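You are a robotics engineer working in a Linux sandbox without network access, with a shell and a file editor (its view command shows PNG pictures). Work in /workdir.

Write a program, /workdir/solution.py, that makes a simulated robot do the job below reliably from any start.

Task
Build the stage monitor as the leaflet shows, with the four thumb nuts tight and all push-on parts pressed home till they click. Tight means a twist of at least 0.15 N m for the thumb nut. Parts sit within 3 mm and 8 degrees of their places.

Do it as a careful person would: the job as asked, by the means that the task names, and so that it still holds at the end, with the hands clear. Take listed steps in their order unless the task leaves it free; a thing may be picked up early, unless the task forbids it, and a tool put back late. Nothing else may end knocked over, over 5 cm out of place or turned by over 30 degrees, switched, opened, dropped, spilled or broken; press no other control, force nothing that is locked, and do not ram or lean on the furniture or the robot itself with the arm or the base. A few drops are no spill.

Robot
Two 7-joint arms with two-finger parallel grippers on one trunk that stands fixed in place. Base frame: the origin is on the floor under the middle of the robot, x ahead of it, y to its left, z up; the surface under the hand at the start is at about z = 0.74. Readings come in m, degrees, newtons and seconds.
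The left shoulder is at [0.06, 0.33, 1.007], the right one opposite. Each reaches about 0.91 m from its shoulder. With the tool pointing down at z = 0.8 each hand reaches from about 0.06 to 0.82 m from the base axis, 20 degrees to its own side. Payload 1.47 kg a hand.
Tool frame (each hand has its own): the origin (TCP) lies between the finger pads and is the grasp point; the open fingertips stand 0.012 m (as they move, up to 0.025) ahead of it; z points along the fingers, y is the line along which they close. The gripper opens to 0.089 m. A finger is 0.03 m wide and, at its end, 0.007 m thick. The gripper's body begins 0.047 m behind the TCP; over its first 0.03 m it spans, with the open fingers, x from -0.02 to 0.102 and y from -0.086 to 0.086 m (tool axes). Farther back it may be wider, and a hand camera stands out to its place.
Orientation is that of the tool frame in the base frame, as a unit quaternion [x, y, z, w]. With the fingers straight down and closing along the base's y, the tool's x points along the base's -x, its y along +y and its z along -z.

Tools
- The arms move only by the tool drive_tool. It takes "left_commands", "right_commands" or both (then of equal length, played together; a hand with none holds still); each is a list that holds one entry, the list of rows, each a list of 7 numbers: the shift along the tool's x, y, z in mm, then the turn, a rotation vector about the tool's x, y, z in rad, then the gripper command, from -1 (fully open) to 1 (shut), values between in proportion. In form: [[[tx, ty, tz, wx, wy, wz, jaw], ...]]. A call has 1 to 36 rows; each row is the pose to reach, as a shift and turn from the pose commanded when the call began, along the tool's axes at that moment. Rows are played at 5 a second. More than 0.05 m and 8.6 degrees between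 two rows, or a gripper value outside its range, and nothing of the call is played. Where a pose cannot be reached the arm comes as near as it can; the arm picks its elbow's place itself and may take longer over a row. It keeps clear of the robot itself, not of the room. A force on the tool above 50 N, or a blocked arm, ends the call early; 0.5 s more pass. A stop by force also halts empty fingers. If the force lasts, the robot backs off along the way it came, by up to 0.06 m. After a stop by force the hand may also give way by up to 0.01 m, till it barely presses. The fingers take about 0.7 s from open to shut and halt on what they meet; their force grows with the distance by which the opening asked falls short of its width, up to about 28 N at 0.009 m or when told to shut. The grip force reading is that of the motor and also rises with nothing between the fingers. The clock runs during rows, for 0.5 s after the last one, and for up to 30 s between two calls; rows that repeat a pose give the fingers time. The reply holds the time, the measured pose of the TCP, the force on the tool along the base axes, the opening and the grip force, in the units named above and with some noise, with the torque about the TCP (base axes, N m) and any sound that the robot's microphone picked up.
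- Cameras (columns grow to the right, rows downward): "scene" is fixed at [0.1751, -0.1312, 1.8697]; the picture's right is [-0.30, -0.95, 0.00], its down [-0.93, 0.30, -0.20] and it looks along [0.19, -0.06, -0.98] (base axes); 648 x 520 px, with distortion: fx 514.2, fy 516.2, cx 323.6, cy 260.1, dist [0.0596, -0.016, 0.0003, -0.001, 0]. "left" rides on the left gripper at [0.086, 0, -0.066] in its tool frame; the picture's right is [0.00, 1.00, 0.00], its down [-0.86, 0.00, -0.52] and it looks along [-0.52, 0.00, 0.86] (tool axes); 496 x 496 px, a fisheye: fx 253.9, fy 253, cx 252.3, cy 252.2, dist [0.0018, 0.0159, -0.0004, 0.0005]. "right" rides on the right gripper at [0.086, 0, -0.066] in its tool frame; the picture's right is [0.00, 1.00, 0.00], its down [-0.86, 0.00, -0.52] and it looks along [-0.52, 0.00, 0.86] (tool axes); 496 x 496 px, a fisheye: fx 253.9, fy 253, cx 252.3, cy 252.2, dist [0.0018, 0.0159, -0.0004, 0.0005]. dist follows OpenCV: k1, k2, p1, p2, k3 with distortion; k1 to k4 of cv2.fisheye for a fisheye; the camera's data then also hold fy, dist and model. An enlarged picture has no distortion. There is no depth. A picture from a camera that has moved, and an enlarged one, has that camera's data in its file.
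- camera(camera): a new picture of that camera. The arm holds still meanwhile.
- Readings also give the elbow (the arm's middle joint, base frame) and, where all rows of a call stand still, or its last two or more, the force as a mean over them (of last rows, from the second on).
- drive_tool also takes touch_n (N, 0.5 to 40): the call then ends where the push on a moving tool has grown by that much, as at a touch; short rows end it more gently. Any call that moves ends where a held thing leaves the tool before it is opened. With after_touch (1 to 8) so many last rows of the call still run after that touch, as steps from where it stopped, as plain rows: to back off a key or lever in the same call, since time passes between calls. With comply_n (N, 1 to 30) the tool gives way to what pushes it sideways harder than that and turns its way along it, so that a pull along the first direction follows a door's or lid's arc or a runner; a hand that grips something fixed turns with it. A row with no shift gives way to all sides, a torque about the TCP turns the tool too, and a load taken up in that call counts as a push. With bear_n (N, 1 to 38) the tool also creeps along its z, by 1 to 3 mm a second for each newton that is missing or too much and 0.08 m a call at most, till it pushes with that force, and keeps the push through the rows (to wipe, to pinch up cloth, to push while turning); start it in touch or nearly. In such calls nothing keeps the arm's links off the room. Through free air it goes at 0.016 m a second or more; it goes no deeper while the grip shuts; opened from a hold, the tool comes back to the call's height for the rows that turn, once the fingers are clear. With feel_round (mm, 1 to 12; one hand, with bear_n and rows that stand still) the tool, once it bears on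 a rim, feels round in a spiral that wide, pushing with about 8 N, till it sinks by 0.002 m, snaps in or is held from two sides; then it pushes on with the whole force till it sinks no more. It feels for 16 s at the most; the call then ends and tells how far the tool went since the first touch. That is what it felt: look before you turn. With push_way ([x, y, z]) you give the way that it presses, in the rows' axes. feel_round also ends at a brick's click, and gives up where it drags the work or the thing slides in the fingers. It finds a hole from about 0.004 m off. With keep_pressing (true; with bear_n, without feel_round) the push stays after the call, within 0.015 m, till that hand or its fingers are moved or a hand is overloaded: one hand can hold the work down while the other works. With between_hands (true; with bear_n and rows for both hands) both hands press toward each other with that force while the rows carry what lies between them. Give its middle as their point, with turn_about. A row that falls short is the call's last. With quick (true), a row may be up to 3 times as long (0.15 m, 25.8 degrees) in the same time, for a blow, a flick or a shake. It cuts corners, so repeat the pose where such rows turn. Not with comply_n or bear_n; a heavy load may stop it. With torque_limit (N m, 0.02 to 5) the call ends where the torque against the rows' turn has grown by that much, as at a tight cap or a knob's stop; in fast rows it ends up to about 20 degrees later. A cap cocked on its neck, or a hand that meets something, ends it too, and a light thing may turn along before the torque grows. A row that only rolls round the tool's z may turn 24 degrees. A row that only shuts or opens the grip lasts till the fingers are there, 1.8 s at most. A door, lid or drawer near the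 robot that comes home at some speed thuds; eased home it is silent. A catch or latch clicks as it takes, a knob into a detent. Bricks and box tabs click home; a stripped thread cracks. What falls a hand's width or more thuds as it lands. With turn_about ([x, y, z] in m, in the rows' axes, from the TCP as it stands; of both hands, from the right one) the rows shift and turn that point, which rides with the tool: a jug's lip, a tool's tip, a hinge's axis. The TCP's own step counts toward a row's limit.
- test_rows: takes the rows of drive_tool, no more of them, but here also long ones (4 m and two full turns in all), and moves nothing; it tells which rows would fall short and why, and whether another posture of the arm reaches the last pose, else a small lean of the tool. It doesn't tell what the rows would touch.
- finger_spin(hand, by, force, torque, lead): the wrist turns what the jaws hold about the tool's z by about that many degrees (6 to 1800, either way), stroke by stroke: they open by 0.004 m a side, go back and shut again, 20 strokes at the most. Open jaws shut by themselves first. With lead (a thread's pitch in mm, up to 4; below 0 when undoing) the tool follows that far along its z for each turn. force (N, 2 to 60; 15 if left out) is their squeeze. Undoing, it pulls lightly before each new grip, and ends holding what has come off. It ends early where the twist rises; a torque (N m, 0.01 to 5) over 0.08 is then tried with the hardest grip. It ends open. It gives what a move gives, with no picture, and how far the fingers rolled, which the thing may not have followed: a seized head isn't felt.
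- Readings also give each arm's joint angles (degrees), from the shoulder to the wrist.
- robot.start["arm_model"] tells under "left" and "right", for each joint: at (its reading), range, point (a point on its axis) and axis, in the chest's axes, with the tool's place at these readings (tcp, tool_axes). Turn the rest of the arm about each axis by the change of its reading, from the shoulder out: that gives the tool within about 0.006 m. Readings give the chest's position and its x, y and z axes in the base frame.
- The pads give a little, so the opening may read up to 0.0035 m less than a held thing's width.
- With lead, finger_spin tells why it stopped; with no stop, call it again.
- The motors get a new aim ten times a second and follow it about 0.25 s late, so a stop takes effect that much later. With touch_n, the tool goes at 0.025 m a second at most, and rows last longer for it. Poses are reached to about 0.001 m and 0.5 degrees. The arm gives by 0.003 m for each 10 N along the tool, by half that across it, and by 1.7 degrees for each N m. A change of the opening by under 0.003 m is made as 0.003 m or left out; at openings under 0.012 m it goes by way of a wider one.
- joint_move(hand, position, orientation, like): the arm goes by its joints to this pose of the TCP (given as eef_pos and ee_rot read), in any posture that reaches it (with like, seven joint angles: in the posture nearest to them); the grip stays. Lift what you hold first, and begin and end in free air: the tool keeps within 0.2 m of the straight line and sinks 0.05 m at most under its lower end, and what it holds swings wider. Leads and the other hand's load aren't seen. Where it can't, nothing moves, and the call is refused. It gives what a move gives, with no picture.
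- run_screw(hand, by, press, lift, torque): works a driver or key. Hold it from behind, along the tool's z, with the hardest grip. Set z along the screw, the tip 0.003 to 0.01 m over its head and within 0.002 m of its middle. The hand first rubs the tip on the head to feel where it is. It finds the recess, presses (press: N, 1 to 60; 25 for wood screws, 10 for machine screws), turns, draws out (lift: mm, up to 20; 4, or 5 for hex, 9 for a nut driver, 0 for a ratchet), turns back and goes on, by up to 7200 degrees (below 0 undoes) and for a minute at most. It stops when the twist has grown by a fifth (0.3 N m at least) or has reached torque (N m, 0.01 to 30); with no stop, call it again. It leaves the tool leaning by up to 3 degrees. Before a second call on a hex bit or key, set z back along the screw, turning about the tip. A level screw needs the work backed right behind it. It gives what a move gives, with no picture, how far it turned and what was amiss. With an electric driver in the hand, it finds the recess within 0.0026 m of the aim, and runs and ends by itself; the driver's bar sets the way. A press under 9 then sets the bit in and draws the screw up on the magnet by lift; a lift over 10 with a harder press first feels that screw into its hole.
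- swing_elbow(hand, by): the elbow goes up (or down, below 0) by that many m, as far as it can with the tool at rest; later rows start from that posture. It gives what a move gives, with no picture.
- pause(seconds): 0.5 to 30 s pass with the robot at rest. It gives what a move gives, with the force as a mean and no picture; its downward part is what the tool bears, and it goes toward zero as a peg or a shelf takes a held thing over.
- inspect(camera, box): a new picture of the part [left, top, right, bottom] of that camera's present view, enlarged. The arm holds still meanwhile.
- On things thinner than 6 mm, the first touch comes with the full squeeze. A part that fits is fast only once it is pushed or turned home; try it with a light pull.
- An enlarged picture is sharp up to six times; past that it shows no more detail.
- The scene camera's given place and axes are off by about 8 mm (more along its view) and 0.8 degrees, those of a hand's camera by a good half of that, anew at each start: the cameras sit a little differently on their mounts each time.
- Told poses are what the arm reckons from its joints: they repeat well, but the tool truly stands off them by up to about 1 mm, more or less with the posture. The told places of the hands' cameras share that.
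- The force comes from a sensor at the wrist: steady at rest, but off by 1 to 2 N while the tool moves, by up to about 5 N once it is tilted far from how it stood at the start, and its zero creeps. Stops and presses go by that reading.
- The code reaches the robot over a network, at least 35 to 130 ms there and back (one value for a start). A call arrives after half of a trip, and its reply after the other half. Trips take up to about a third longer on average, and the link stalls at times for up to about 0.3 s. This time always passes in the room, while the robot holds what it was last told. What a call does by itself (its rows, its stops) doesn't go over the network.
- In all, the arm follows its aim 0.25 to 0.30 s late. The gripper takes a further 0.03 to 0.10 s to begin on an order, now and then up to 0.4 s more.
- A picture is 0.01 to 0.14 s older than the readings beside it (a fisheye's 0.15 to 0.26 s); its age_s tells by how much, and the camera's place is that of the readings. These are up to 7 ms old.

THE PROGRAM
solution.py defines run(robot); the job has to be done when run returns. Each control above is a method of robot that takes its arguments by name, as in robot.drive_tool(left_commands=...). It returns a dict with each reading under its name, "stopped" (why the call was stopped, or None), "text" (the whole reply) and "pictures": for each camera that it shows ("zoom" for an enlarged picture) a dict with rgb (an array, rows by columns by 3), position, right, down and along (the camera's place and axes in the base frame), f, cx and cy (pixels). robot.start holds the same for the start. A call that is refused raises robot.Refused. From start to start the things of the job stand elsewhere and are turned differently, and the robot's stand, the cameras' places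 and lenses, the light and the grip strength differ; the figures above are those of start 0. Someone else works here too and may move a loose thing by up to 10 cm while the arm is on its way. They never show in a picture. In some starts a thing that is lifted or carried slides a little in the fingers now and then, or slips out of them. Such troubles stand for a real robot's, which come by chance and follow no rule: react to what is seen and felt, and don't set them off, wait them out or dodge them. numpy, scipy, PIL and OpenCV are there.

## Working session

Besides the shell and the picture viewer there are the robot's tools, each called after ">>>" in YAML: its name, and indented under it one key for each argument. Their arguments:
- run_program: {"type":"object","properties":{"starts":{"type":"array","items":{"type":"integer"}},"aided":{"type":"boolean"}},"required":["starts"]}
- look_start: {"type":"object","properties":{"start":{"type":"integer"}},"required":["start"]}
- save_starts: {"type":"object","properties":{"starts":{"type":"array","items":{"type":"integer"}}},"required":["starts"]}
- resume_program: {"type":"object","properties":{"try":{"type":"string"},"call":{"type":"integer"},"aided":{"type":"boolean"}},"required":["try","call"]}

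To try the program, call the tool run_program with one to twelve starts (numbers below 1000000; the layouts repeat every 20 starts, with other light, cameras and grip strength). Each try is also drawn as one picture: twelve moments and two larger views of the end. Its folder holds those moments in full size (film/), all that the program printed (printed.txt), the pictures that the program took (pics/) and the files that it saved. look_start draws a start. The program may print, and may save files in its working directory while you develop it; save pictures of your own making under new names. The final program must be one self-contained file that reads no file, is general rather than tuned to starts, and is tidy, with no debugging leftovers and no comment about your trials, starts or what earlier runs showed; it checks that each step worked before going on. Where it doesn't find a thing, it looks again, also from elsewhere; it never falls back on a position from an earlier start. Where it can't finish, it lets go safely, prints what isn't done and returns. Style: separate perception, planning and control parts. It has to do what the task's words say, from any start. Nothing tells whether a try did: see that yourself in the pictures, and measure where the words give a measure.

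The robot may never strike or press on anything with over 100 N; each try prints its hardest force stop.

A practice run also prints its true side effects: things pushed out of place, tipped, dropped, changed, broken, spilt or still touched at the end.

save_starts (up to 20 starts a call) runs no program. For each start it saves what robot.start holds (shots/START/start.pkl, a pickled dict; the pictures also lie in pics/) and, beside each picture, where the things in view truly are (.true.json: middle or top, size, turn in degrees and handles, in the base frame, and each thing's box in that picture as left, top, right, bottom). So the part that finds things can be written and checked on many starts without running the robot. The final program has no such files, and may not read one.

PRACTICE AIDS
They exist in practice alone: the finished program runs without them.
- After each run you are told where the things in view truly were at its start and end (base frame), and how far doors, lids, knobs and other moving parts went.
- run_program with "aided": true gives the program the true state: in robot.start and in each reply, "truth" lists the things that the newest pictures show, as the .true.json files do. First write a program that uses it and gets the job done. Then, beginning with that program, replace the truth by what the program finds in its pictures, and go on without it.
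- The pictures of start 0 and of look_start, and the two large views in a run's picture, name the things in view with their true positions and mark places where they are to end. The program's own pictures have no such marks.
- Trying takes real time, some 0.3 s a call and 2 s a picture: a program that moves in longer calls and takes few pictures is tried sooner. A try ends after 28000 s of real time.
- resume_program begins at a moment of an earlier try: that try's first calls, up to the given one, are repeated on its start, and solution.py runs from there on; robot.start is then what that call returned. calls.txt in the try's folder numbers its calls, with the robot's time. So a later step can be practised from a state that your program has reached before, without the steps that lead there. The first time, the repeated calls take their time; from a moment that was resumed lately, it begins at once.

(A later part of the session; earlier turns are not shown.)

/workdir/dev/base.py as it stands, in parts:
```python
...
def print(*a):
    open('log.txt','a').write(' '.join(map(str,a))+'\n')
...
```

```bash
cd /workdir; ls; ls runs; cat dev/base.py; cat dev/vis.py
```

```text
dev
pics
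runs
shots
solution.py
start0
002_start5
003_start5
004_start12
005_start12
006_start12
007_start12
008_start12
009_start12
import numpy as np, pickle, time
from scipy.spatial.transform import Rotation as Rot
def down(yaw,tilt=0,roll=0):
    c,s=np.cos(np.radians(yaw)),np.sin(np.radians(yaw))
    return np.array([[c,s,0],[s,-c,0],[0,0,-1.]])@Rot.from_euler('yx',[tilt,roll],degrees=True).as_matrix()
def box_at(pic,P,half):
    q=np.array([pic['right'],pic['down'],pic['along']])@(np.array(P)-pic['position'])
    th=np.arctan2(np.hypot(q[0],q[1]),q[2]); u=q[:2]/np.hypot(q[0],q[1])*th*(1+.0018*th**2+.0159*th**4)*253.5+252.2
    h=half/np.linalg.norm(q)*254
    return [int(np.clip(v,0,496)) for v in (u[0]-h,u[1]-h,u[0]+h,u[1]+h)]
class Arm:
    def __init__(s,robot,side):
        s.robot=robot;s.side=side;s.upd(robot.start);s.jaw=-1;s.cp=s.p;s.cR=s.R;s.log=[]
    def upd(s,r):
        s.r=r
        s.p=np.array(r[s.side+'_eef_pos']);s.R=Rot.from_quat(r[s.side+'_ee_rot']).as_matrix()
    def rows(s,p,R,step=0.04,astep=8,hold=0):
        d=s.cR.T@(np.array(p)-s.cp); w=Rot.from_matrix(s.cR.T@R).as_rotvec()
        n=min(36-hold,max(1,int(np.ceil(max(np.linalg.norm(d)/step,np.degrees(np.linalg.norm(w))/astep)))))
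        return [[*(1000*d*min(k,n)/n),*(w*min(k,n)/n),s.jaw] for k in range(1,n+1+hold)]
    def drive(s,rows,**kw):
        r=s.robot.drive_tool(**{s.side+'_commands':[[[float(x) for x in q] for q in rows]]},**kw); s.upd(r)
        return r
    def go(s,p,R=None,step=0.04,astep=8,hold=0,**kw):
        R=s.cR if R is None else R
        r=s.drive(s.rows(p,R,step,astep,hold),**kw)
        s.cp,s.cR=(s.p,s.R) if r['stopped'] else (np.array(p),R)
        s.show('go',p,R)
        return r
    def show(s,tag,p,R):
        r=s.r
        print(s.side[0],tag,np.round(p,4),'err',np.round(1000*(s.p-p),1),np.round(np.degrees(Rot.from_matrix(s.R@R.T).as_rotvec()),2),r['stopped'],r['t'],'F',r[s.side+'_contact_force'],'gap',r[s.side+'_finger_gap'],np.round(r[s.side+'_joint angles']).astype(int))
    def wait(s,t=0.5):
        s.upd(s.robot.pause(seconds=t));s.show('  wait',s.cp,s.cR)
    def shot(s,tag,zooms=()):
        pic=s.robot.camera(camera=s.side)['pictures'][s.side]
        zs=[s.robot.inspect(camera=s.side,box=box_at(pic,P,h))['pictures']['zoom'] for P,h in zooms]
        s.log.append(dict(tag=tag,pic=pic,zooms=zs,r={k:v for k,v in s.r.items() if k!='pictures'}))
def print(*a):
    open('log.txt','a').write(' '.join(map(str,a))+'\n')
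class Kin:
    def __init__(s,m):
        s.at=np.array(m['at']);s.pt=np.array(m['point'])+[0,0,1.007];s.ax=np.array(m['axis']);s.ax/=np.linalg.norm(s.ax,axis=1)[:,None]
        s.tcp=np.array(m['tcp'])+[0,0,1.007];s.R=Rot.from_matrix(np.array(m['tool_axes']).T).as_matrix();s.rng=np.array(m['range'])
    def fk(s,q):
        Rs=Rot.from_rotvec(s.ax*np.radians(q-s.at)[:,None]).as_matrix()
        R=np.eye(3);t=np.zeros(3);P=[];A=[]
        for i in range(7):
            P.append(R@s.pt[i]+t);A.append(R@s.ax[i]);t=t+R@(s.pt[i]-Rs[i]@s.pt[i]);R=R@Rs[i]
        return R@s.tcp+t,R@s.R,np.array(P),np.array(A)
    def ik(s,p,R,q):
        q=np.array(q,float);fr=[0,1,3,4,5,6]
        for _ in range(60):
            a,B,P,A=s.fk(q);e=np.r_[p-a,.3*Rot.from_matrix(R@B.T).as_rotvec()]
            if np.linalg.norm(e)<1e-5: break
            J=np.r_[np.cross(A,a-P).T,.3*A.T][:,fr]
            d=np.degrees(J.T@np.linalg.solve(J@J.T+1e-4*np.eye(6),e));q[fr]+=d*min(1,25/abs(d).max())
        else: return None
        return (q+180)%360-180
def tip(gap): return 0.012+np.sqrt(.055**2-(.035465-(.0889-gap)/2)**2)-.042039
class Hand(Arm):
    def __init__(s,robot,side):
        Arm.__init__(s,robot,side);s.kin=Kin(robot.start['arm_model'][side]);s.seen=set(robot.start)
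    def upd(s,r):
        Arm.upd(s,r)
        ex=[l for l in r['text'].split('\n') if not l.startswith(('left_','right_','chest','t:')) and 'joints allow' not in l]
        if ex: print('   >>',ex)
    def posture(s,p,R,j3=0):
        sg=1 if s.side=='right' else -1
        sh=s.kin.pt[0];w=p-R[:,2]*.2;az=np.degrees(np.arctan2(w[1]-sh[1],w[0]-sh[0]));h=np.degrees(np.arctan2(R[1,0],R[0,0]))
        return s.kin.ik(np.array(p),R,[sg*az-j3,0,j3,110,0,70,(sg*(az-h)+180)%360-180])
    def jm(s,p,R,j3=0):
        q=s.posture(np.array(p),R,j3);print('   like',q.round())
        r=s.robot.joint_move(hand=s.side,position=list(map(float,p)),orientation=list(map(float,Rot.from_matrix(R).as_quat())),like=list(map(float,q)))
        s.upd(r);s.cp,s.cR=np.array(p),R;s.show('jm',p,R)
    def gap(s,g):
        s.jaw=float(np.clip(1-2*g/.0889,-1,1));s.drive([[0,0,0,0,0,0,s.jaw]]*2);print('   gap',g,s.r[s.side+'_finger_gap'],s.r[s.side+'_finger_force'],s.r['t'])
    def dz(s,d,**k): return s.go(s.cp+[0,0,d],**k)
    def z(s,z,**k): return s.go([s.cp[0],s.cp[1],z],**k)
    def pick(s,xy,ztip,w,yaw,margin=.012):
        s.gap(w+margin);s.jm([*xy,.96],down(yaw));s.z(ztip+tip(w)+.03);s.z(ztip+tip(w),step=.01,touch_n=5);s.gap(0);s.z(.96,step=.03)
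    def held(s,tag,h=.03): s.shot(tag,[(s.p+s.R[:,2]*.02,h)])
    def press(s,z,steps=(4,15,25,35)):
        for f in steps:
            s.z(z if f==steps[0] else s.cp[2]-.02,step=.002 if f==steps[0] else .001,touch_n=f if f==steps[0] else 10)
class Timed:
    def __init__(s,r): s._r=r;s.start=r.start;s.Refused=r.Refused;s.t=0;s.n=0
    def __getattr__(s,k):
        def f(**kw):
            t=time.time();r=getattr(s._r,k)(**kw);s.n+=1
            open('wall.txt','a').write('%d %s %.1f sim %.1f %s\n'%(s.n,k,time.time()-t,r.get('t',s.t)-s.t,[a for a in kw if 'commands' not in a] if k=='drive_tool' else ''));s.t=r.get('t',s.t)
            return r
        return f
def best(A,p,R):
    o=[]
    for j3 in range(-60,61,15):
        q=A.posture(np.array(p),R,j3)
        if q is not None:
            m=np.minimum(q-A.kin.rng[:,0],A.kin.rng[:,1]-q).min();o.append((min(m,20)-abs(j3)*.05,j3))
    return max(o)[1]
import numpy as np, cv2
from scipy.spatial.transform import Rotation as Rot
from scipy.optimize import least_squares
from scipy import ndimage
class View:
    def __init__(s,pic,mount=np.zeros(6)):
        s.rgb=pic['rgb'].astype(np.float32); s.pic=pic
        s.R0=Rot.from_matrix(np.array([pic['right'],pic['down'],pic['along']]).T).as_matrix(); s.p0=np.array(pic['position'],float)
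        s.f=np.array([pic['f'],pic.get('fy',pic['f'])]); s.c=np.array([pic['cx'],pic['cy']])
        s.k=np.array(pic['dist']) if pic.get('model')=='fisheye' else None
        s.set_mount(mount)
    def set_mount(s,m):
        s.p=s.p0+s.R0@m[:3]; s.R=s.R0@Rot.from_rotvec(m[3:6]).as_matrix()
    def project(s,P):
        q=(np.asarray(P)-s.p)@s.R
        if s.k is None: return q[...,:2]/np.maximum(q[...,2:],1e-6)*s.f+s.c
        r=np.maximum(np.hypot(q[...,0],q[...,1]),1e-9); t=np.arctan2(r,q[...,2]); t2=t*t
        d=t*(1+t2*(s.k[0]+t2*(s.k[1]+t2*(s.k[2]+t2*s.k[3]))))
        return q[...,:2]*(d/r)[...,None]*s.f+s.c
    def rays(s,uv):
        u=(np.asarray(uv,float)-s.c)/s.f
        if s.k is None: q=np.concatenate([u,np.ones(u.shape[:-1]+(1,))],-1)
        else:
            d=np.maximum(np.linalg.norm(u,axis=-1),1e-9); t=d.copy()
            for _ in range(8):
                t2=t*t; t=d/(1+t2*(s.k[0]+t2*(s.k[1]+t2*(s.k[2]+t2*s.k[3]))))
            q=np.concatenate([u*(np.sin(t)/d)[...,None],np.cos(t)[...,None]],-1)
        q=q@s.R.T
        return q/np.linalg.norm(q,axis=-1,keepdims=True)
    def on_plane(s,uv,z):
        d=s.rays(uv); return s.p+d*((z-s.p[2])/d[...,2])[...,None]
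    def sample(s,uv,img=None):
        uv=np.asarray(uv,np.float32); sh=uv.shape[:-1]
        m=uv.reshape(sh[0],-1,2)
        o=cv2.remap(s.rgb if img is None else img,m,None,cv2.INTER_LINEAR)
        return o.reshape(sh+o.shape[2:])
    def inside(s,uv,m=2):
        h,w=s.rgb.shape[:2]
        return (uv[...,0]>m)&(uv[...,1]>m)&(uv[...,0]<w-1-m)&(uv[...,1]<h-1-m)
    def ortho(s,o,ex,ey,nx,ny):
        i,j=np.mgrid[:ny,:nx]
        return s.sample(s.project(np.asarray(o)+j[...,None]*np.asarray(ex)+i[...,None]*np.asarray(ey)))
def find_edges(v,P,N,reach,chan,first=0.5,minstep=15,occl=None):
    """P points, N 3D direction toward the bright side. returns idx, uv, normal2d"""
    a=v.project(P); 
    return a
def edges(v,P,T,O,reach,img,minstep=12,first=0.55):
    a=v.project(P); t=v.project(P+T*1e-4)-a; n=np.stack([t[:,1],-t[:,0]],1); n/=np.linalg.norm(n,axis=1,keepdims=True)
    o=v.project(P+O*1e-4)-a; n*=np.sign((n*o).sum(1))[:,None]
    sc=np.median(np.linalg.norm(t,axis=1))/1e-4
    r=max(3.,reach*sc); s=np.arange(-np.ceil(r)-1.5,np.ceil(r)+1.6,0.5)
    uv=a[:,None]+s[None,:,None]*n[:,None]
    ok=v.inside(uv).all(1)
    pr=v.sample(uv,img); g=ndimage.gaussian_filter1d(pr,1.6,axis=1,order=1,mode='nearest')*4*2
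    pk=(g[:,1:-1]>=g[:,:-2])&(g[:,1:-1]>g[:,2:])&(g[:,1:-1]>np.maximum(minstep,first*g.max(1))[:,None])
    ok&=pk.any(1); k=pk.shape[1]-np.argmax(pk[:,::-1],1)
    i=np.arange(len(P)); l,m,h=g[i,k-1],g[i,k],g[i,k+1]
    d=s[k]+0.5*0.5*(l-h)/np.minimum(l-2*m+h,-1e-6)
    return ok,a+d[:,None]*n,n,sc
def side_sheet(v,base,half=0.03,h0=-0.005,h1=0.055,res=0.0001):
    """project picture on the vertical plane through base that faces the camera; mm grid"""
    d=np.asarray(base)-v.p; d[2]=0; d/=np.linalg.norm(d); e=np.array([d[1],-d[0],0])
    nx=int(2*half/res);ny=int((h1-h0)/res)
    im=v.ortho(np.asarray(base)-e*half+[0,0,h1],e*res,[0,0,-res],nx,ny).astype(np.uint8).copy()
    ticks(im,-half,h1,res,-1); return im
def ticks(im,x0,y0,res,sy=1,step=5):
    ny,nx=im.shape[:2]
    for m in range(-200,200):
        x=int(round((m*1e-3-x0)/res)); y=int(round((m*1e-3-y0)/res*sy))
        L=10 if m%step==0 else 4
        if 0<=x<nx:
            cv2.line(im,(x,ny-L),(x,ny),(255,0,255),1)
            if m%step==0: cv2.putText(im,str(m),(x-8,ny-13),0,.35,(255,0,255),1)
        if 0<=y<ny:
            cv2.line(im,(0,y),(L,y),(255,0,255),1)
            if m%step==0: cv2.putText(im,str(m),(12,y+4),0,.35,(255,0,255),1)
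    for a in range(-200,200,step):
        for b in range(-200,200,step):
            x=int(round((a*1e-3-x0)/res)); y=int(round((b*1e-3-y0)/res*sy))
            if 0<=x<nx and 0<=y<ny: cv2.circle(im,(x,y),1,(0,255,0),-1)
def top_sheet(v,c,half=0.03,res=0.0001):
    n=int(2*half/res)
    im=v.ortho(np.asarray(c)+[-half,half,0],[res,0,0],[0,-res,0],n,n).astype(np.uint8).copy()
    ticks(im,-half,half,res,-1); return im
```

```bash
cd /workdir; cat dev/ba.py; cat dev/mont.py; cat dev/showlog.sh; ls dev; cat solution.py | sed -n '/^def run/,$p'
```

```text
import pickle,sys,numpy as np,cv2
sys.path.insert(0,'dev')
from vis import *
np.set_printoptions(suppress=True,linewidth=160,precision=2)
log=pickle.load(open('runs/005_start12/log.pkl','rb'))[:25]
H=np.array([[0,62,48],[0,-60,20.3],[-62,-82,16],[62,-82,16],[-66,-14,5],[-72,39,4],[-72,85,4],[72,39,4],[72,85,4]])*1e-3
def rz(a): return np.array([[np.cos(a),-np.sin(a),0],[np.sin(a),np.cos(a),0],[0,0,1]])
def model(H,hs):
    P=[];T=[];O=[]
    for x,y,r in H0:
        a=np.linspace(0,2*np.pi,16 if r<.01 else 40,endpoint=False)
        O.append(np.c_[np.cos(a),np.sin(a),0*a]);T.append(np.c_[-np.sin(a),np.cos(a),0*a])
    for (x,y,r),o in zip(H,O): P.append(np.array([x,y,0])+r*o)
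    u=np.linspace(-.9,.9,20)
    for k,sg in enumerate((-1,1)):
        P.append(np.c_[0*u+hs[k],u*.15,0*u]);T.append(np.tile([0,1,0],(20,1)));O.append(np.tile([-sg,0,0],(20,1)))
        P.append(np.c_[u*.095,0*u+hs[2+k],0*u]);T.append(np.tile([1,0,0],(20,1)));O.append(np.tile([0,-sg,0],(20,1)))
    return np.vstack(P),np.vstack(T),np.vstack(O)
H0=H.copy(); hs=np.array([-.095,.095,-.15,.15])
def run(kind,perview):
    views=[View(l['zooms'][0] if kind=='z' else l['pic']) for l in log]
    for v in views:
        v.img=v.rgb[...,0]-0.5*v.rgb[...,2]
    nv=len(views)
    x=np.r_[np.zeros(6),0.442,-.203,.84,0,H.ravel(),hs,np.zeros(6*nv)]
    for it,reach in enumerate((.012,.006,.003,.002,.0015,.0015)):
        def unpack(x): 
            P,T,O=model(x[10:37].reshape(-1,3),x[37:41]);R=rz(x[9]);return P@R.T+x[6:9],T@R.T,O@R.T
        def setv(x):
            for i,v in enumerate(views): v.set_mount(x[:6]+x[41+6*i:47+6*i])
        setv(x);P,T,O=unpack(x)
        E=[edges(v,P,T,O,reach,v.img) for v in views]
        free=np.zeros(len(x),bool);free[:10]=1
        if it>=2: free[10:41]=1;free[[10,13,11]]=0
        if it>=4 and perview: free[41:]=1
        def res(y):
            z=x.copy();z[free]=y;setv(z);P,_,_=unpack(z)
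            r=[(((v.project(P[ok])-uv[ok])*n[ok]).sum(1))/sc*1000 for v,(ok,uv,n,sc) in zip(views,E)]
            res.r=r
            r=np.concatenate(r); c=max(.15,reach*100); r=np.sign(r)*np.sqrt(np.log1p((r/c)**2))*c
            return np.r_[r,(z[41:].reshape(-1,6)/[.0004,.0004,.0004,.001,.001,.001]).ravel()*.3]
        s=least_squares(res,x[free],x_scale=1e-3,max_nfev=12);x[free]=s.x;res(s.x)
    print(kind,perview,'mount',x[:3]*1e3,np.degrees(x[3:6]),'cab',x[6:9]*1e3,np.degrees(x[9]))
    print(x[10:37].reshape(-1,3).T*1e3,x[37:41]*1e3)
    print(np.array([np.median(abs(r)) for r in res.r]))
    if perview: print(x[41:].reshape(-1,6).std(0)*[1e3,1e3,1e3,57,57,57])
    return x
x=run('z',0);run('f',0);run('z',1)
import sys
from PIL import Image, ImageDraw
def mont(files,out,cols=2,size=None,label=True):
    ims=[Image.open(f).convert('RGB') if isinstance(f,str) else Image.fromarray(f) for f in files]
    if size: ims=[i.resize((size,int(i.height*size/i.width)),Image.LANCZOS) for i in ims]
    w=max(i.width for i in ims);h=max(i.height for i in ims)
    rows=(len(ims)+cols-1)//cols
    M=Image.new('RGB',(w*cols,h*rows))
    for k,i in enumerate(ims):
        if label and isinstance(files[k],str): ImageDraw.Draw(i).text((3,3),files[k].split('/')[-1],fill=(255,255,0))
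        M.paste(i,((k%cols)*w,(k//cols)*h))
    M.save(out)
if __name__=='__main__':
    mont(sys.argv[4:],sys.argv[1],int(sys.argv[2]),int(sys.argv[3]) or None)
sed -E 's/stopped in row [0-9]+ \([a-z]+ hand\): the force on the tool changed.*got/TOUCH/; s/err (\[[^]]*\]) \[[^]]*\]/\1/; s/ None//; s/ +/ /g; s/(gap [0-9.]+) \[[-0-9 ]*\]$/\1/' $1 | grep -v ">> .'stopped in row[^']*changed[^']*'.$" | grep -v "^ like" | cut -c1-${2:-300}
ba.py
base.py
mont.py
showlog.sh
vis.py
def run(robot):
    robot=Timed(robot)
    L=Hand(robot,'left');A=Hand(robot,'right')
    try: job(robot,L,A)
    finally: pickle.dump((A.log,L.log),open('log.pkl','wb'))
def job(robot,L,A):
    c=np.array([0.4408,-0.2049]);C=lambda x,y:c+np.array([x,y])*1e-3
    L.jm([0.35,0.2,1.02],down(-180))
    def put(A,tag,xy,zseat,yaw,w,ztip_bottom,h=.03,steps=(5,15,22,30,38)):
        A.jm([*xy,.96],down(yaw));z=zseat+ztip_bottom+tip(w)
        A.z(z+(.055 if tag=='port' else .025));print('== seat z',tag,z);A.z(z-.01,step=.005,touch_n=steps[0]);press(A,steps[1:])
    def press(A,steps):
        for f in steps: print('F',f);A.dz(-.02,step=.002,touch_n=f)
    def leave(A,tag,w,h=.04):
        A.gap(w+.012);A.z(.96)
    A.pick([.5376,-.6005],.793,.042,-90);put(A,'port',C(62,-82),.84-.047,-90,.042,.048);leave(A,'port',.042)
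    A.pick([.5376,-.5255],.793,.042,-90);put(A,'port',C(-62,-82),.84-.047,-90,.042,.048,steps=(5,))
    A.gap(.054);A.dz(.015);A.gap(.03);press(A,(5,38,38));A.z(.96)
    A.pick([.5375,-.4454],.7635,.05,-180);put(A,'tweeter',C(0,-60),.84-.017,-90,.05,.0185,.04);leave(A,'tweeter',.05)
    A.pick([.4554,-.4456],.755,.058,-180);put(A,'horn',C(0,-60),.84,-90,.058,.01,.05);leave(A,'horn',.058)
    tipp=np.array([0.41716,-0.6382,0.75744]);top=np.array([0.3899,-0.62153,0.75397]);a=(tipp-top)/np.linalg.norm(tipp-top);cap=top+a*.007
    R=down(np.degrees(np.arctan2(-a[1],-a[0])),-25);g=np.array([0,0,tip(.018)-.002]);p=cap-R@g
    A.gap(.028);A.jm(p+[0,0,.15],R,best(A,p,R));A.go(p+[0,0,.02]);A.go(p,step=.005,touch_n=5);A.gap(0);A.dz(.2);A.held('fuse')
    at=R.T@a;ang=np.degrees(np.arccos(at[2]));print('ang',ang,at)
    R2=down(90,ang);print(R2@at)
    p2=np.r_[C(-66,-14),.84+.025]-R2@g
    A.jm(p2+[0,0,.1],R2,best(A,p2,R2));A.go(p2+[0,0,.01],hold=2);A.held('fuse2',.05);robot.camera(camera='scene');print('== seat')
    A.go(p2-[0,0,.02],step=.002,touch_n=4);A.held('fuse3',.05);A.gap(.028);A.go(A.cp-R2[:,2]*.03+[0,0,.02]);A.dz(.1)
    A.gap(0);A.jm([*C(-66,-14),.96],down(-90));A.shot('fusein',[(np.r_[C(-66,-14),.85],.03)]);A.z(.9);print('== seat');A.z(.87,step=.004,touch_n=5);press(A,(15,22,30,38));A.z(.96)
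    A.pick([.4154,-.5225],.750,.023,-90);put(A,'knob',C(0,-124),.842,-90,.023,.005);leave(A,'knob',.023)
    A.pick([.3106,-.5424],.748,.022,-90);put(A,'bumper',C(-79,-134),.84,-90,.022,.003);leave(A,'bumper',.022)
    A.jm([.4,-.55,1.0],down(-90))
    L.pick([.458,.005],.781,.011,-184);put(L,'bar',C(0,39),.84,-180,.011,.024,.08);leave(L,'bar',.011,.09)
```

View /workdir/start0/pics/000_scene.png

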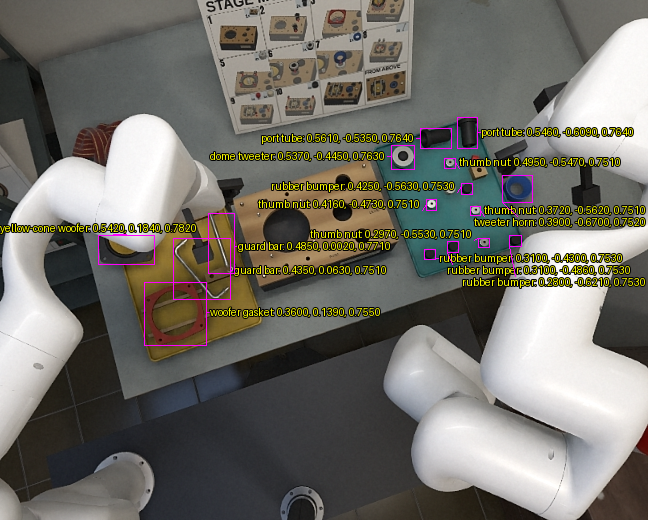

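```bash
cd /workdir; ls runs/009_start12 runs/009_start12/film runs/009_start12/pics; bash dev/showlog.sh runs/009_start12/log.txt 200 | head -60; ls shots/0 shots/0/pics; python3 -c "
import json;d=json.load(open('shots/0/pics/000_scene.true.json'));print(type(d));print(json.dumps(d)[:1500])"
```

```text
runs/009_start12:
calls.txt
film
film.png
log.pkl
log.txt
pics
printed.txt
solution.py
wall.txt

runs/009_start12/film:
00_0s.png
01_20s.png
02_37s.png
03_55s.png
04_72s.png
05_90s.png
06_108s.png
07_133s.png
08_158s.png
09_187s.png
10_220s.png
11_247s.png

runs/009_start12/pics:
000_left.json
000_left.png
000_right.json
000_right.png
000_scene.json
000_scene.png
089_right.json
089_right.png
090_zoom.json
090_zoom.png
094_right.json
094_right.png
095_zoom.json
095_zoom.png
096_scene.json
096_scene.png
098_right.json
098_right.png
099_zoom.json
099_zoom.png
106_right.json
106_right.png
107_zoom.json
107_zoom.png
l jm [0.35 0.2 1.02] [ 0.6 -0.4 0. ] 2.5 F [-0.3, 0.1, 0.0] gap 0.0889
 gap 0.054000000000000006 0.0538 0.1 3.9
r jm [ 0.5376 -0.6005 0.96 ] [ 0.3 -0.4 0.4] 6.4 F [0.5, -0.3, -0.2] gap 0.0538
r go [ 0.5376 -0.6005 0.8466] [ 0.1 -0.4 0.5] 7.7 F [0.5, -0.4, 0.0] gap 0.0538
r go [ 0.5376 -0.6005 0.8166] [-0.2 0.6 -0. ] 9.5 F [0.2, 0.0, 0.2] gap 0.0538
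 gap 0 0.0421 27.5 10.7
r go [ 0.5376 -0.6005 0.96 ] [-0.5 0.4 -0.7] 12.3 F [0.1, 0.2, -0.6] gap 0.0421
r jm [ 0.5028 -0.2869 0.96 ] [ 0.6 -0.9 -0.1] 14.6 F [0.0, 0.0, -0.6] gap 0.0417
r go [ 0.5028 -0.2869 0.9196] [0.7 0. 0.1] 16.4 F [0.7, -0.1, -0.6] gap 0.0417
== seat z port 0.8646325918806215
 >> ["TOUCH"]
r go [ 0.5028 -0.2869 0.8546] [ 0.6 -0.1 9.7] TOUCH 19.8 F [0.2, -0.4, 0.4] gap 0.0417
F 15
 >> ["TOUCH"]
r go [ 0.5034 -0.287 0.8443] [ 0.1 0.1 20. ] TOUCH 21.4 F [0.2, -0.2, -0.6] gap 0.0417
F 22
 >> ["TOUCH"]
r go [ 0.5035 -0.2869 0.8443] [ 0. 0. 20.1] TOUCH 23.2 F [0.3, -0.2, 0.3] gap 0.0417
F 30
 >> ["TOUCH"]
r go [ 0.5035 -0.2869 0.8444] [ 0.3 0.1 19.9] TOUCH 25.4 F [0.1, -0.1, 0.5] gap 0.0417
F 38
 >> ['stops so far: 1, the hardest at 50 N', 'stopped in row 10 (right hand): the force on the tool passed its limit at 50 N (the readings are from after the stop); the commanded pose is now the measu
r go [ 0.5038 -0.2868 0.8443] [ 0. -0.1 20.2] stopped in row 10 (right hand): the force on the tool passed its limit at 50 N (the readings are from after the stop); the commanded pose is now the measu
 >> ['stops so far: 1, the hardest at 50 N']
 gap 0.054000000000000006 0.0542 0.1 29.0
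 >> ['stops so far: 1, the hardest at 50 N']
r go [ 0.5038 -0.2869 0.96 ] [ 0.6 -0.2 -0.1] 30.2 F [0.0, -0.4, -0.8] gap 0.0542
 >> ['stops so far: 1, the hardest at 50 N']
 gap 0.054000000000000006 0.0542 0.0 31.2
 >> ['stops so far: 1, the hardest at 50 N']
r jm [ 0.5376 -0.5255 0.96 ] [0.3 1.1 0.2] 33.4 F [0.3, 0.0, -0.1] gap 0.0542
 >> ['stops so far: 1, the hardest at 50 N']
r go [ 0.5376 -0.5255 0.8466] [-0.4 -0.1 0.4] 35.3 F [0.7, 0.1, 0.1] gap 0.0542
 >> ['stops so far: 1, the hardest at 50 N']
r go [ 0.5376 -0.5255 0.8166] [-0.1 -0.1 0.4] 37.1 F [0.3, -0.1, 0.0] gap 0.0542
 >> ['stops so far: 1, the hardest at 50 N']
 gap 0 0.0 22.1 38.6
 >> ['stops so far: 1, the hardest at 50 N']
r go [ 0.5376 -0.5255 0.96 ] [-0.5 0. -0.3] 40.2 F [0.3, -0.2, -0.5] gap 0.0
 >> ['stops so far: 1, the hardest at 50 N']
r jm [ 0.3788 -0.2869 0.96 ] [ 0.1 -0.2 0.6] 41.9 F [0.4, -0.4, 0.2] gap 0.0
 >> ['stops so far: 1, the hardest at 50 N']
r go [ 0.3788 -0.2869 0.9196] [-0.3 -0.1 0.2] 42.9 F [0.5, 0.0, 0.5] gap 0.0
== seat z port 0.8646325918806215
 >> ['stops so far: 2, the hardest at 50 N', 'stopped in row 14 (right hand): the force on the tool passed its limit at 50 N (the readings are from after the stop); the commanded pose is now the measu
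r go [ 0.3788 -0.2869 0.8546] [ 0.1 -0.3 8.2] stopped in row 14 (right hand): the force on the tool passed its limit at 50 N (the readings are from after the stop); the commanded pose is now the measu
 >> ['stops so far: 2, the hardest at 50 N']
 gap 0.054 0.0538 0.1 47.8
 >> ['stops so far: 2, the hardest at 50 N']
r go [ 0.3789 -0.2872 0.8778] [0. 0.2 0. ] 48.6 F [0.4, -0.2, 0.0] gap 0.0538
 >> ['stops so far: 2, the hardest at 50 N']
 gap 0.03 0.03 0.1 50.0
F 5
 >> ['stops so far: 2, the hardest at 50 N', "TOUCH"]
r go [ 0.3789 -0.2872 0.8578] [0.7 0.2 7.5] TOUCH 52.5 F [0.0, -0.2, 0.7] gap 0.03
F 38
 >> ['stops so far: 2, the hardest at 50 N', "TOUCH"]
r go [ 0.3796 -0.287 0.8453] [ 2.6 0.1 20.1] TOUCH 55.3 F [0.4, -0.4, 0.4] gap 0.03
F 38
shots/0:
pics
start.pkl

shots/0/pics:
000_left.json
000_left.png
000_left.true.json
000_right.json
000_right.png
000_right.true.json
000_scene.json
000_scene.png
000_scene.true.json
<class 'dict'>
{"time_s": 0.0, "things": [{"name": "woofer gasket", "centre": [0.36, 0.139, 0.755], "size": [0.114, 0.114, 0.005], "yaw": -88.0, "tilt": 0, "foot_top_z": [0.753, 0.758], "box": [144, 282, 206, 345]}, {"name": "yellow-cone woofer", "centre": [0.542, 0.184, 0.782], "size": [0.114, 0.114, 0.074], "yaw": 74.0, "tilt": 0, "foot_top_z": [0.745, 0.819], "box": [98, 235, 154, 264]}, {"name": "dome tweeter", "centre": [0.537, -0.445, 0.763], "size": [0.05, 0.05, 0.035], "yaw": -90.0, "tilt": 0, "foot_top_z": [0.745, 0.78], "box": [391, 145, 414, 169]}, {"name": "port tube", "centre": [0.561, -0.535, 0.764], "size": [0.042, 0.042, 0.059], "yaw": -94.0, "tilt": 84, "foot_top_z": [0.74, 0.788], "box": [420, 128, 451, 148]}, {"name": "port tube", "centre": [0.546, -0.609, 0.764], "size": [0.042, 0.042, 0.059], "yaw": 167.0, "tilt": 84, "foot_top_z":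 [0.74, 0.788], "box": [457, 117, 477, 148]}, {"name": "thumb nut", "centre": [0.416, -0.473, 0.751], "size": [0.021, 0.02, 0.013], "yaw": -49.0, "tilt": 0, "foot_top_z": [0.745, 0.758], "box": [426, 199, 436, 210]}, {"name": "thumb nut", "centre": [0.297, -0.553, 0.751], "size": [0.021, 0.02, 0.013], "yaw": -41.0, "tilt": 0, "foot_top_z": [0.745, 0.758], "box": [478, 238, 489, 247]}, {"name": "thumb nut", "centre": [0.372, -0.562, 0.751], "size": [0.021, 0.02, 0.013], "yaw": 29.0, "tilt": 0, "foot_top_z": [0.745, 0.758], "box": [470, 206, 480, 215]}, {"name": "thumb nut", "centre": [0.495, -0.547, 0.751], "size": [0.021, 0.02, 0.013], "yaw": 
```

```bash
cd /workdir; python3 - <<'E'
from PIL import Image
import glob
fs=sorted(glob.glob('runs/009_start12/film/*.png'))[:4]
print(Image.open(fs[0]).size)
E
python3 dev/mont.py /tmp/m.png 2 640 runs/009_start12/film/00_0s.png runs/009_start12/film/01_20s.png runs/009_start12/film/02_37s.png runs/009_start12/film/03_55s.png
python3 - <<'E'
import json,glob
for s in range(20):
    th={}
    for f in glob.glob(f'/workdir/shots/{s}/pics/*.true.json'):
        for t in json.load(open(f))['things']:
            th[(t['name'],tuple(t['centre']))]=t
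    o=[]
    for (n,c),t in sorted(th.items()):
        if t['tilt']>3 or 'bar' in n or 'woofer' in n: o.append('%s(%.3f,%.3f,%.3f y%d t%d)'%(n.split()[-1],*c,t['yaw'],t['tilt']))
    print(s,len(th),' '.join(o))
E
```

```text
(640, 400)
0 16 bar(0.435,0.063,0.751 y113 t94) bar(0.485,0.002,0.771 y-88 t0) tube(0.546,-0.609,0.764 y167 t84) tube(0.561,-0.535,0.764 y-94 t84) gasket(0.360,0.139,0.755 y-88 t0) woofer(0.542,0.184,0.782 y74 t0)
1 16 bar(0.593,-0.003,0.771 y-90 t0) bar(0.593,0.039,0.771 y-90 t0) tube(0.644,-0.549,0.764 y-155 t84) gasket(0.472,0.137,0.755 y-90 t0) woofer(0.643,0.121,0.782 y86 t0)
2 16 bar(0.466,0.004,0.771 y-89 t0) bar(0.507,0.237,0.752 y91 t110) tube(0.482,-0.487,0.763 y-33 t84) gasket(0.344,0.143,0.755 y-89 t0) woofer(0.496,0.145,0.782 y-89 t0)
3 16 bar(0.522,0.004,0.771 y-94 t0) bar(0.524,0.046,0.771 y-94 t0) tube(0.603,-0.529,0.764 y153 t84) gasket(0.410,0.152,0.755 y-94 t0) woofer(0.561,0.142,0.782 y-94 t0)
4 16 bar(0.478,-0.050,0.771 y-90 t0) bar(0.478,-0.008,0.771 y-90 t0) tube(0.562,-0.565,0.764 y-81 t84) gasket(0.357,0.090,0.755 y-90 t0) woofer(0.525,0.106,0.782 y92 t0)
5 16 bar(0.537,-0.056,0.771 y-91 t0) bar(0.538,-0.014,0.771 y-91 t0) tube(0.554,-0.659,0.764 y84 t84) tube(0.582,-0.557,0.764 y30 t84) gasket(0.419,0.087,0.755 y-91 t0) woofer(0.571,0.083,0.782 y-91 t0)
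6 16 bar(0.528,0.008,0.751 y0 t94) bar(0.563,-0.046,0.771 y-92 t0) tube(0.622,-0.633,0.764 y-179 t84) gasket(0.446,0.098,0.755 y-92 t0) woofer(0.598,0.093,0.782 y-92 t0)
7 16 bar(0.566,-0.088,0.771 y-95 t0) bar(0.570,-0.046,0.771 y-95 t0) tube(0.663,-0.695,0.764 y86 t84) gasket(0.459,0.063,0.755 y-95 t0) woofer(0.610,0.049,0.782 y-95 t0)
8 16 bar(0.477,0.093,0.771 y-89 t0) bar(0.478,0.051,0.771 y-89 t0) gasket(0.353,0.188,0.755 y-89 t0) woofer(0.518,0.217,0.782 y101 t0)
9 16 bar(0.586,0.006,0.771 y-94 t0) bar(0.589,0.048,0.771 y-94 t0) tube(0.609,-0.604,0.764 y148 t84) gasket(0.474,0.153,0.755 y-94 t0) woofer(0.626,0.144,0.782 y-94 t0)
10 16 bar(0.544,0.011,0.771 y-91 t0) bar(0.544,0.053,0.771 y-91 t0) gasket(0.424,0.152,0.755 y-91 t0) woofer(0.576,0.151,0.782 y-91 t0)
11 16 bar(0.456,0.059,0.771 y-96 t0) bar(0.460,0.101,0.771 y-96 t0) tube(0.545,-0.489,0.764 y5 t84) gasket(0.349,0.210,0.755 y-96 t0) woofer(0.500,0.195,0.782 y-96 t0)
12 16 bar(0.458,0.005,0.771 y-94 t0) bar(0.461,0.047,0.771 y-94 t0) gasket(0.347,0.154,0.755 y-94 t0) woofer(0.509,0.172,0.782 y-173 t0)
13 16 bar(0.477,-0.099,0.771 y-94 t0) bar(0.481,-0.057,0.771 y-94 t0) tube(0.534,-0.648,0.763 y-163 t84) tube(0.546,-0.712,0.764 y-82 t84) gasket(0.367,0.050,0.755 y-94 t0) woofer(0.550,0.045,0.782 y-172 t0)
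14 16 bar(0.471,0.050,0.771 y-88 t0) bar(0.472,0.008,0.771 y-88 t0) tube(0.518,-0.537,0.764 y-179 t84) gasket(0.347,0.144,0.755 y-88 t0) woofer(0.502,0.168,0.782 y24 t0)
15 16 bar(0.453,-0.089,0.771 y-95 t0) bar(0.456,-0.047,0.771 y-95 t0) tube(0.496,-0.721,0.767 y93 t92) tube(0.639,-0.735,0.759 y-18 t84) gasket(0.343,0.060,0.755 y-95 t0) woofer(0.495,0.048,0.782 y-95 t0)
16 16 bar(0.470,0.011,0.771 y-90 t0) bar(0.470,0.053,0.771 y-90 t0) tube(0.549,-0.605,0.764 y11 t84) gasket(0.349,0.151,0.755 y-90 t0) woofer(0.499,0.182,0.782 y171 t0)
17 16 bar(0.570,-0.039,0.771 y-90 t0) bar(0.570,0.003,0.771 y-90 t0) tube(0.652,-0.646,0.764 y103 t84) gasket(0.449,0.101,0.755 y-90 t0) woofer(0.603,0.133,0.782 y-106 t0)
18 16 bar(0.514,-0.015,0.771 y-90 t0) bar(0.515,-0.057,0.771 y-90 t0) tube(0.563,-0.642,0.764 y10 t84) tube(0.597,-0.555,0.764 y142 t84) gasket(0.393,0.082,0.755 y-90 t0) woofer(0.563,0.091,0.782 y44 t0)
19 16 bar(0.522,0.052,0.771 y-88 t0) bar(0.523,0.010,0.771 y-88 t0) tube(0.581,-0.505,0.764 y166 t84) gasket(0.399,0.146,0.755 y-88 t0) woofer(0.551,0.151,0.782 y-88 t0)
```

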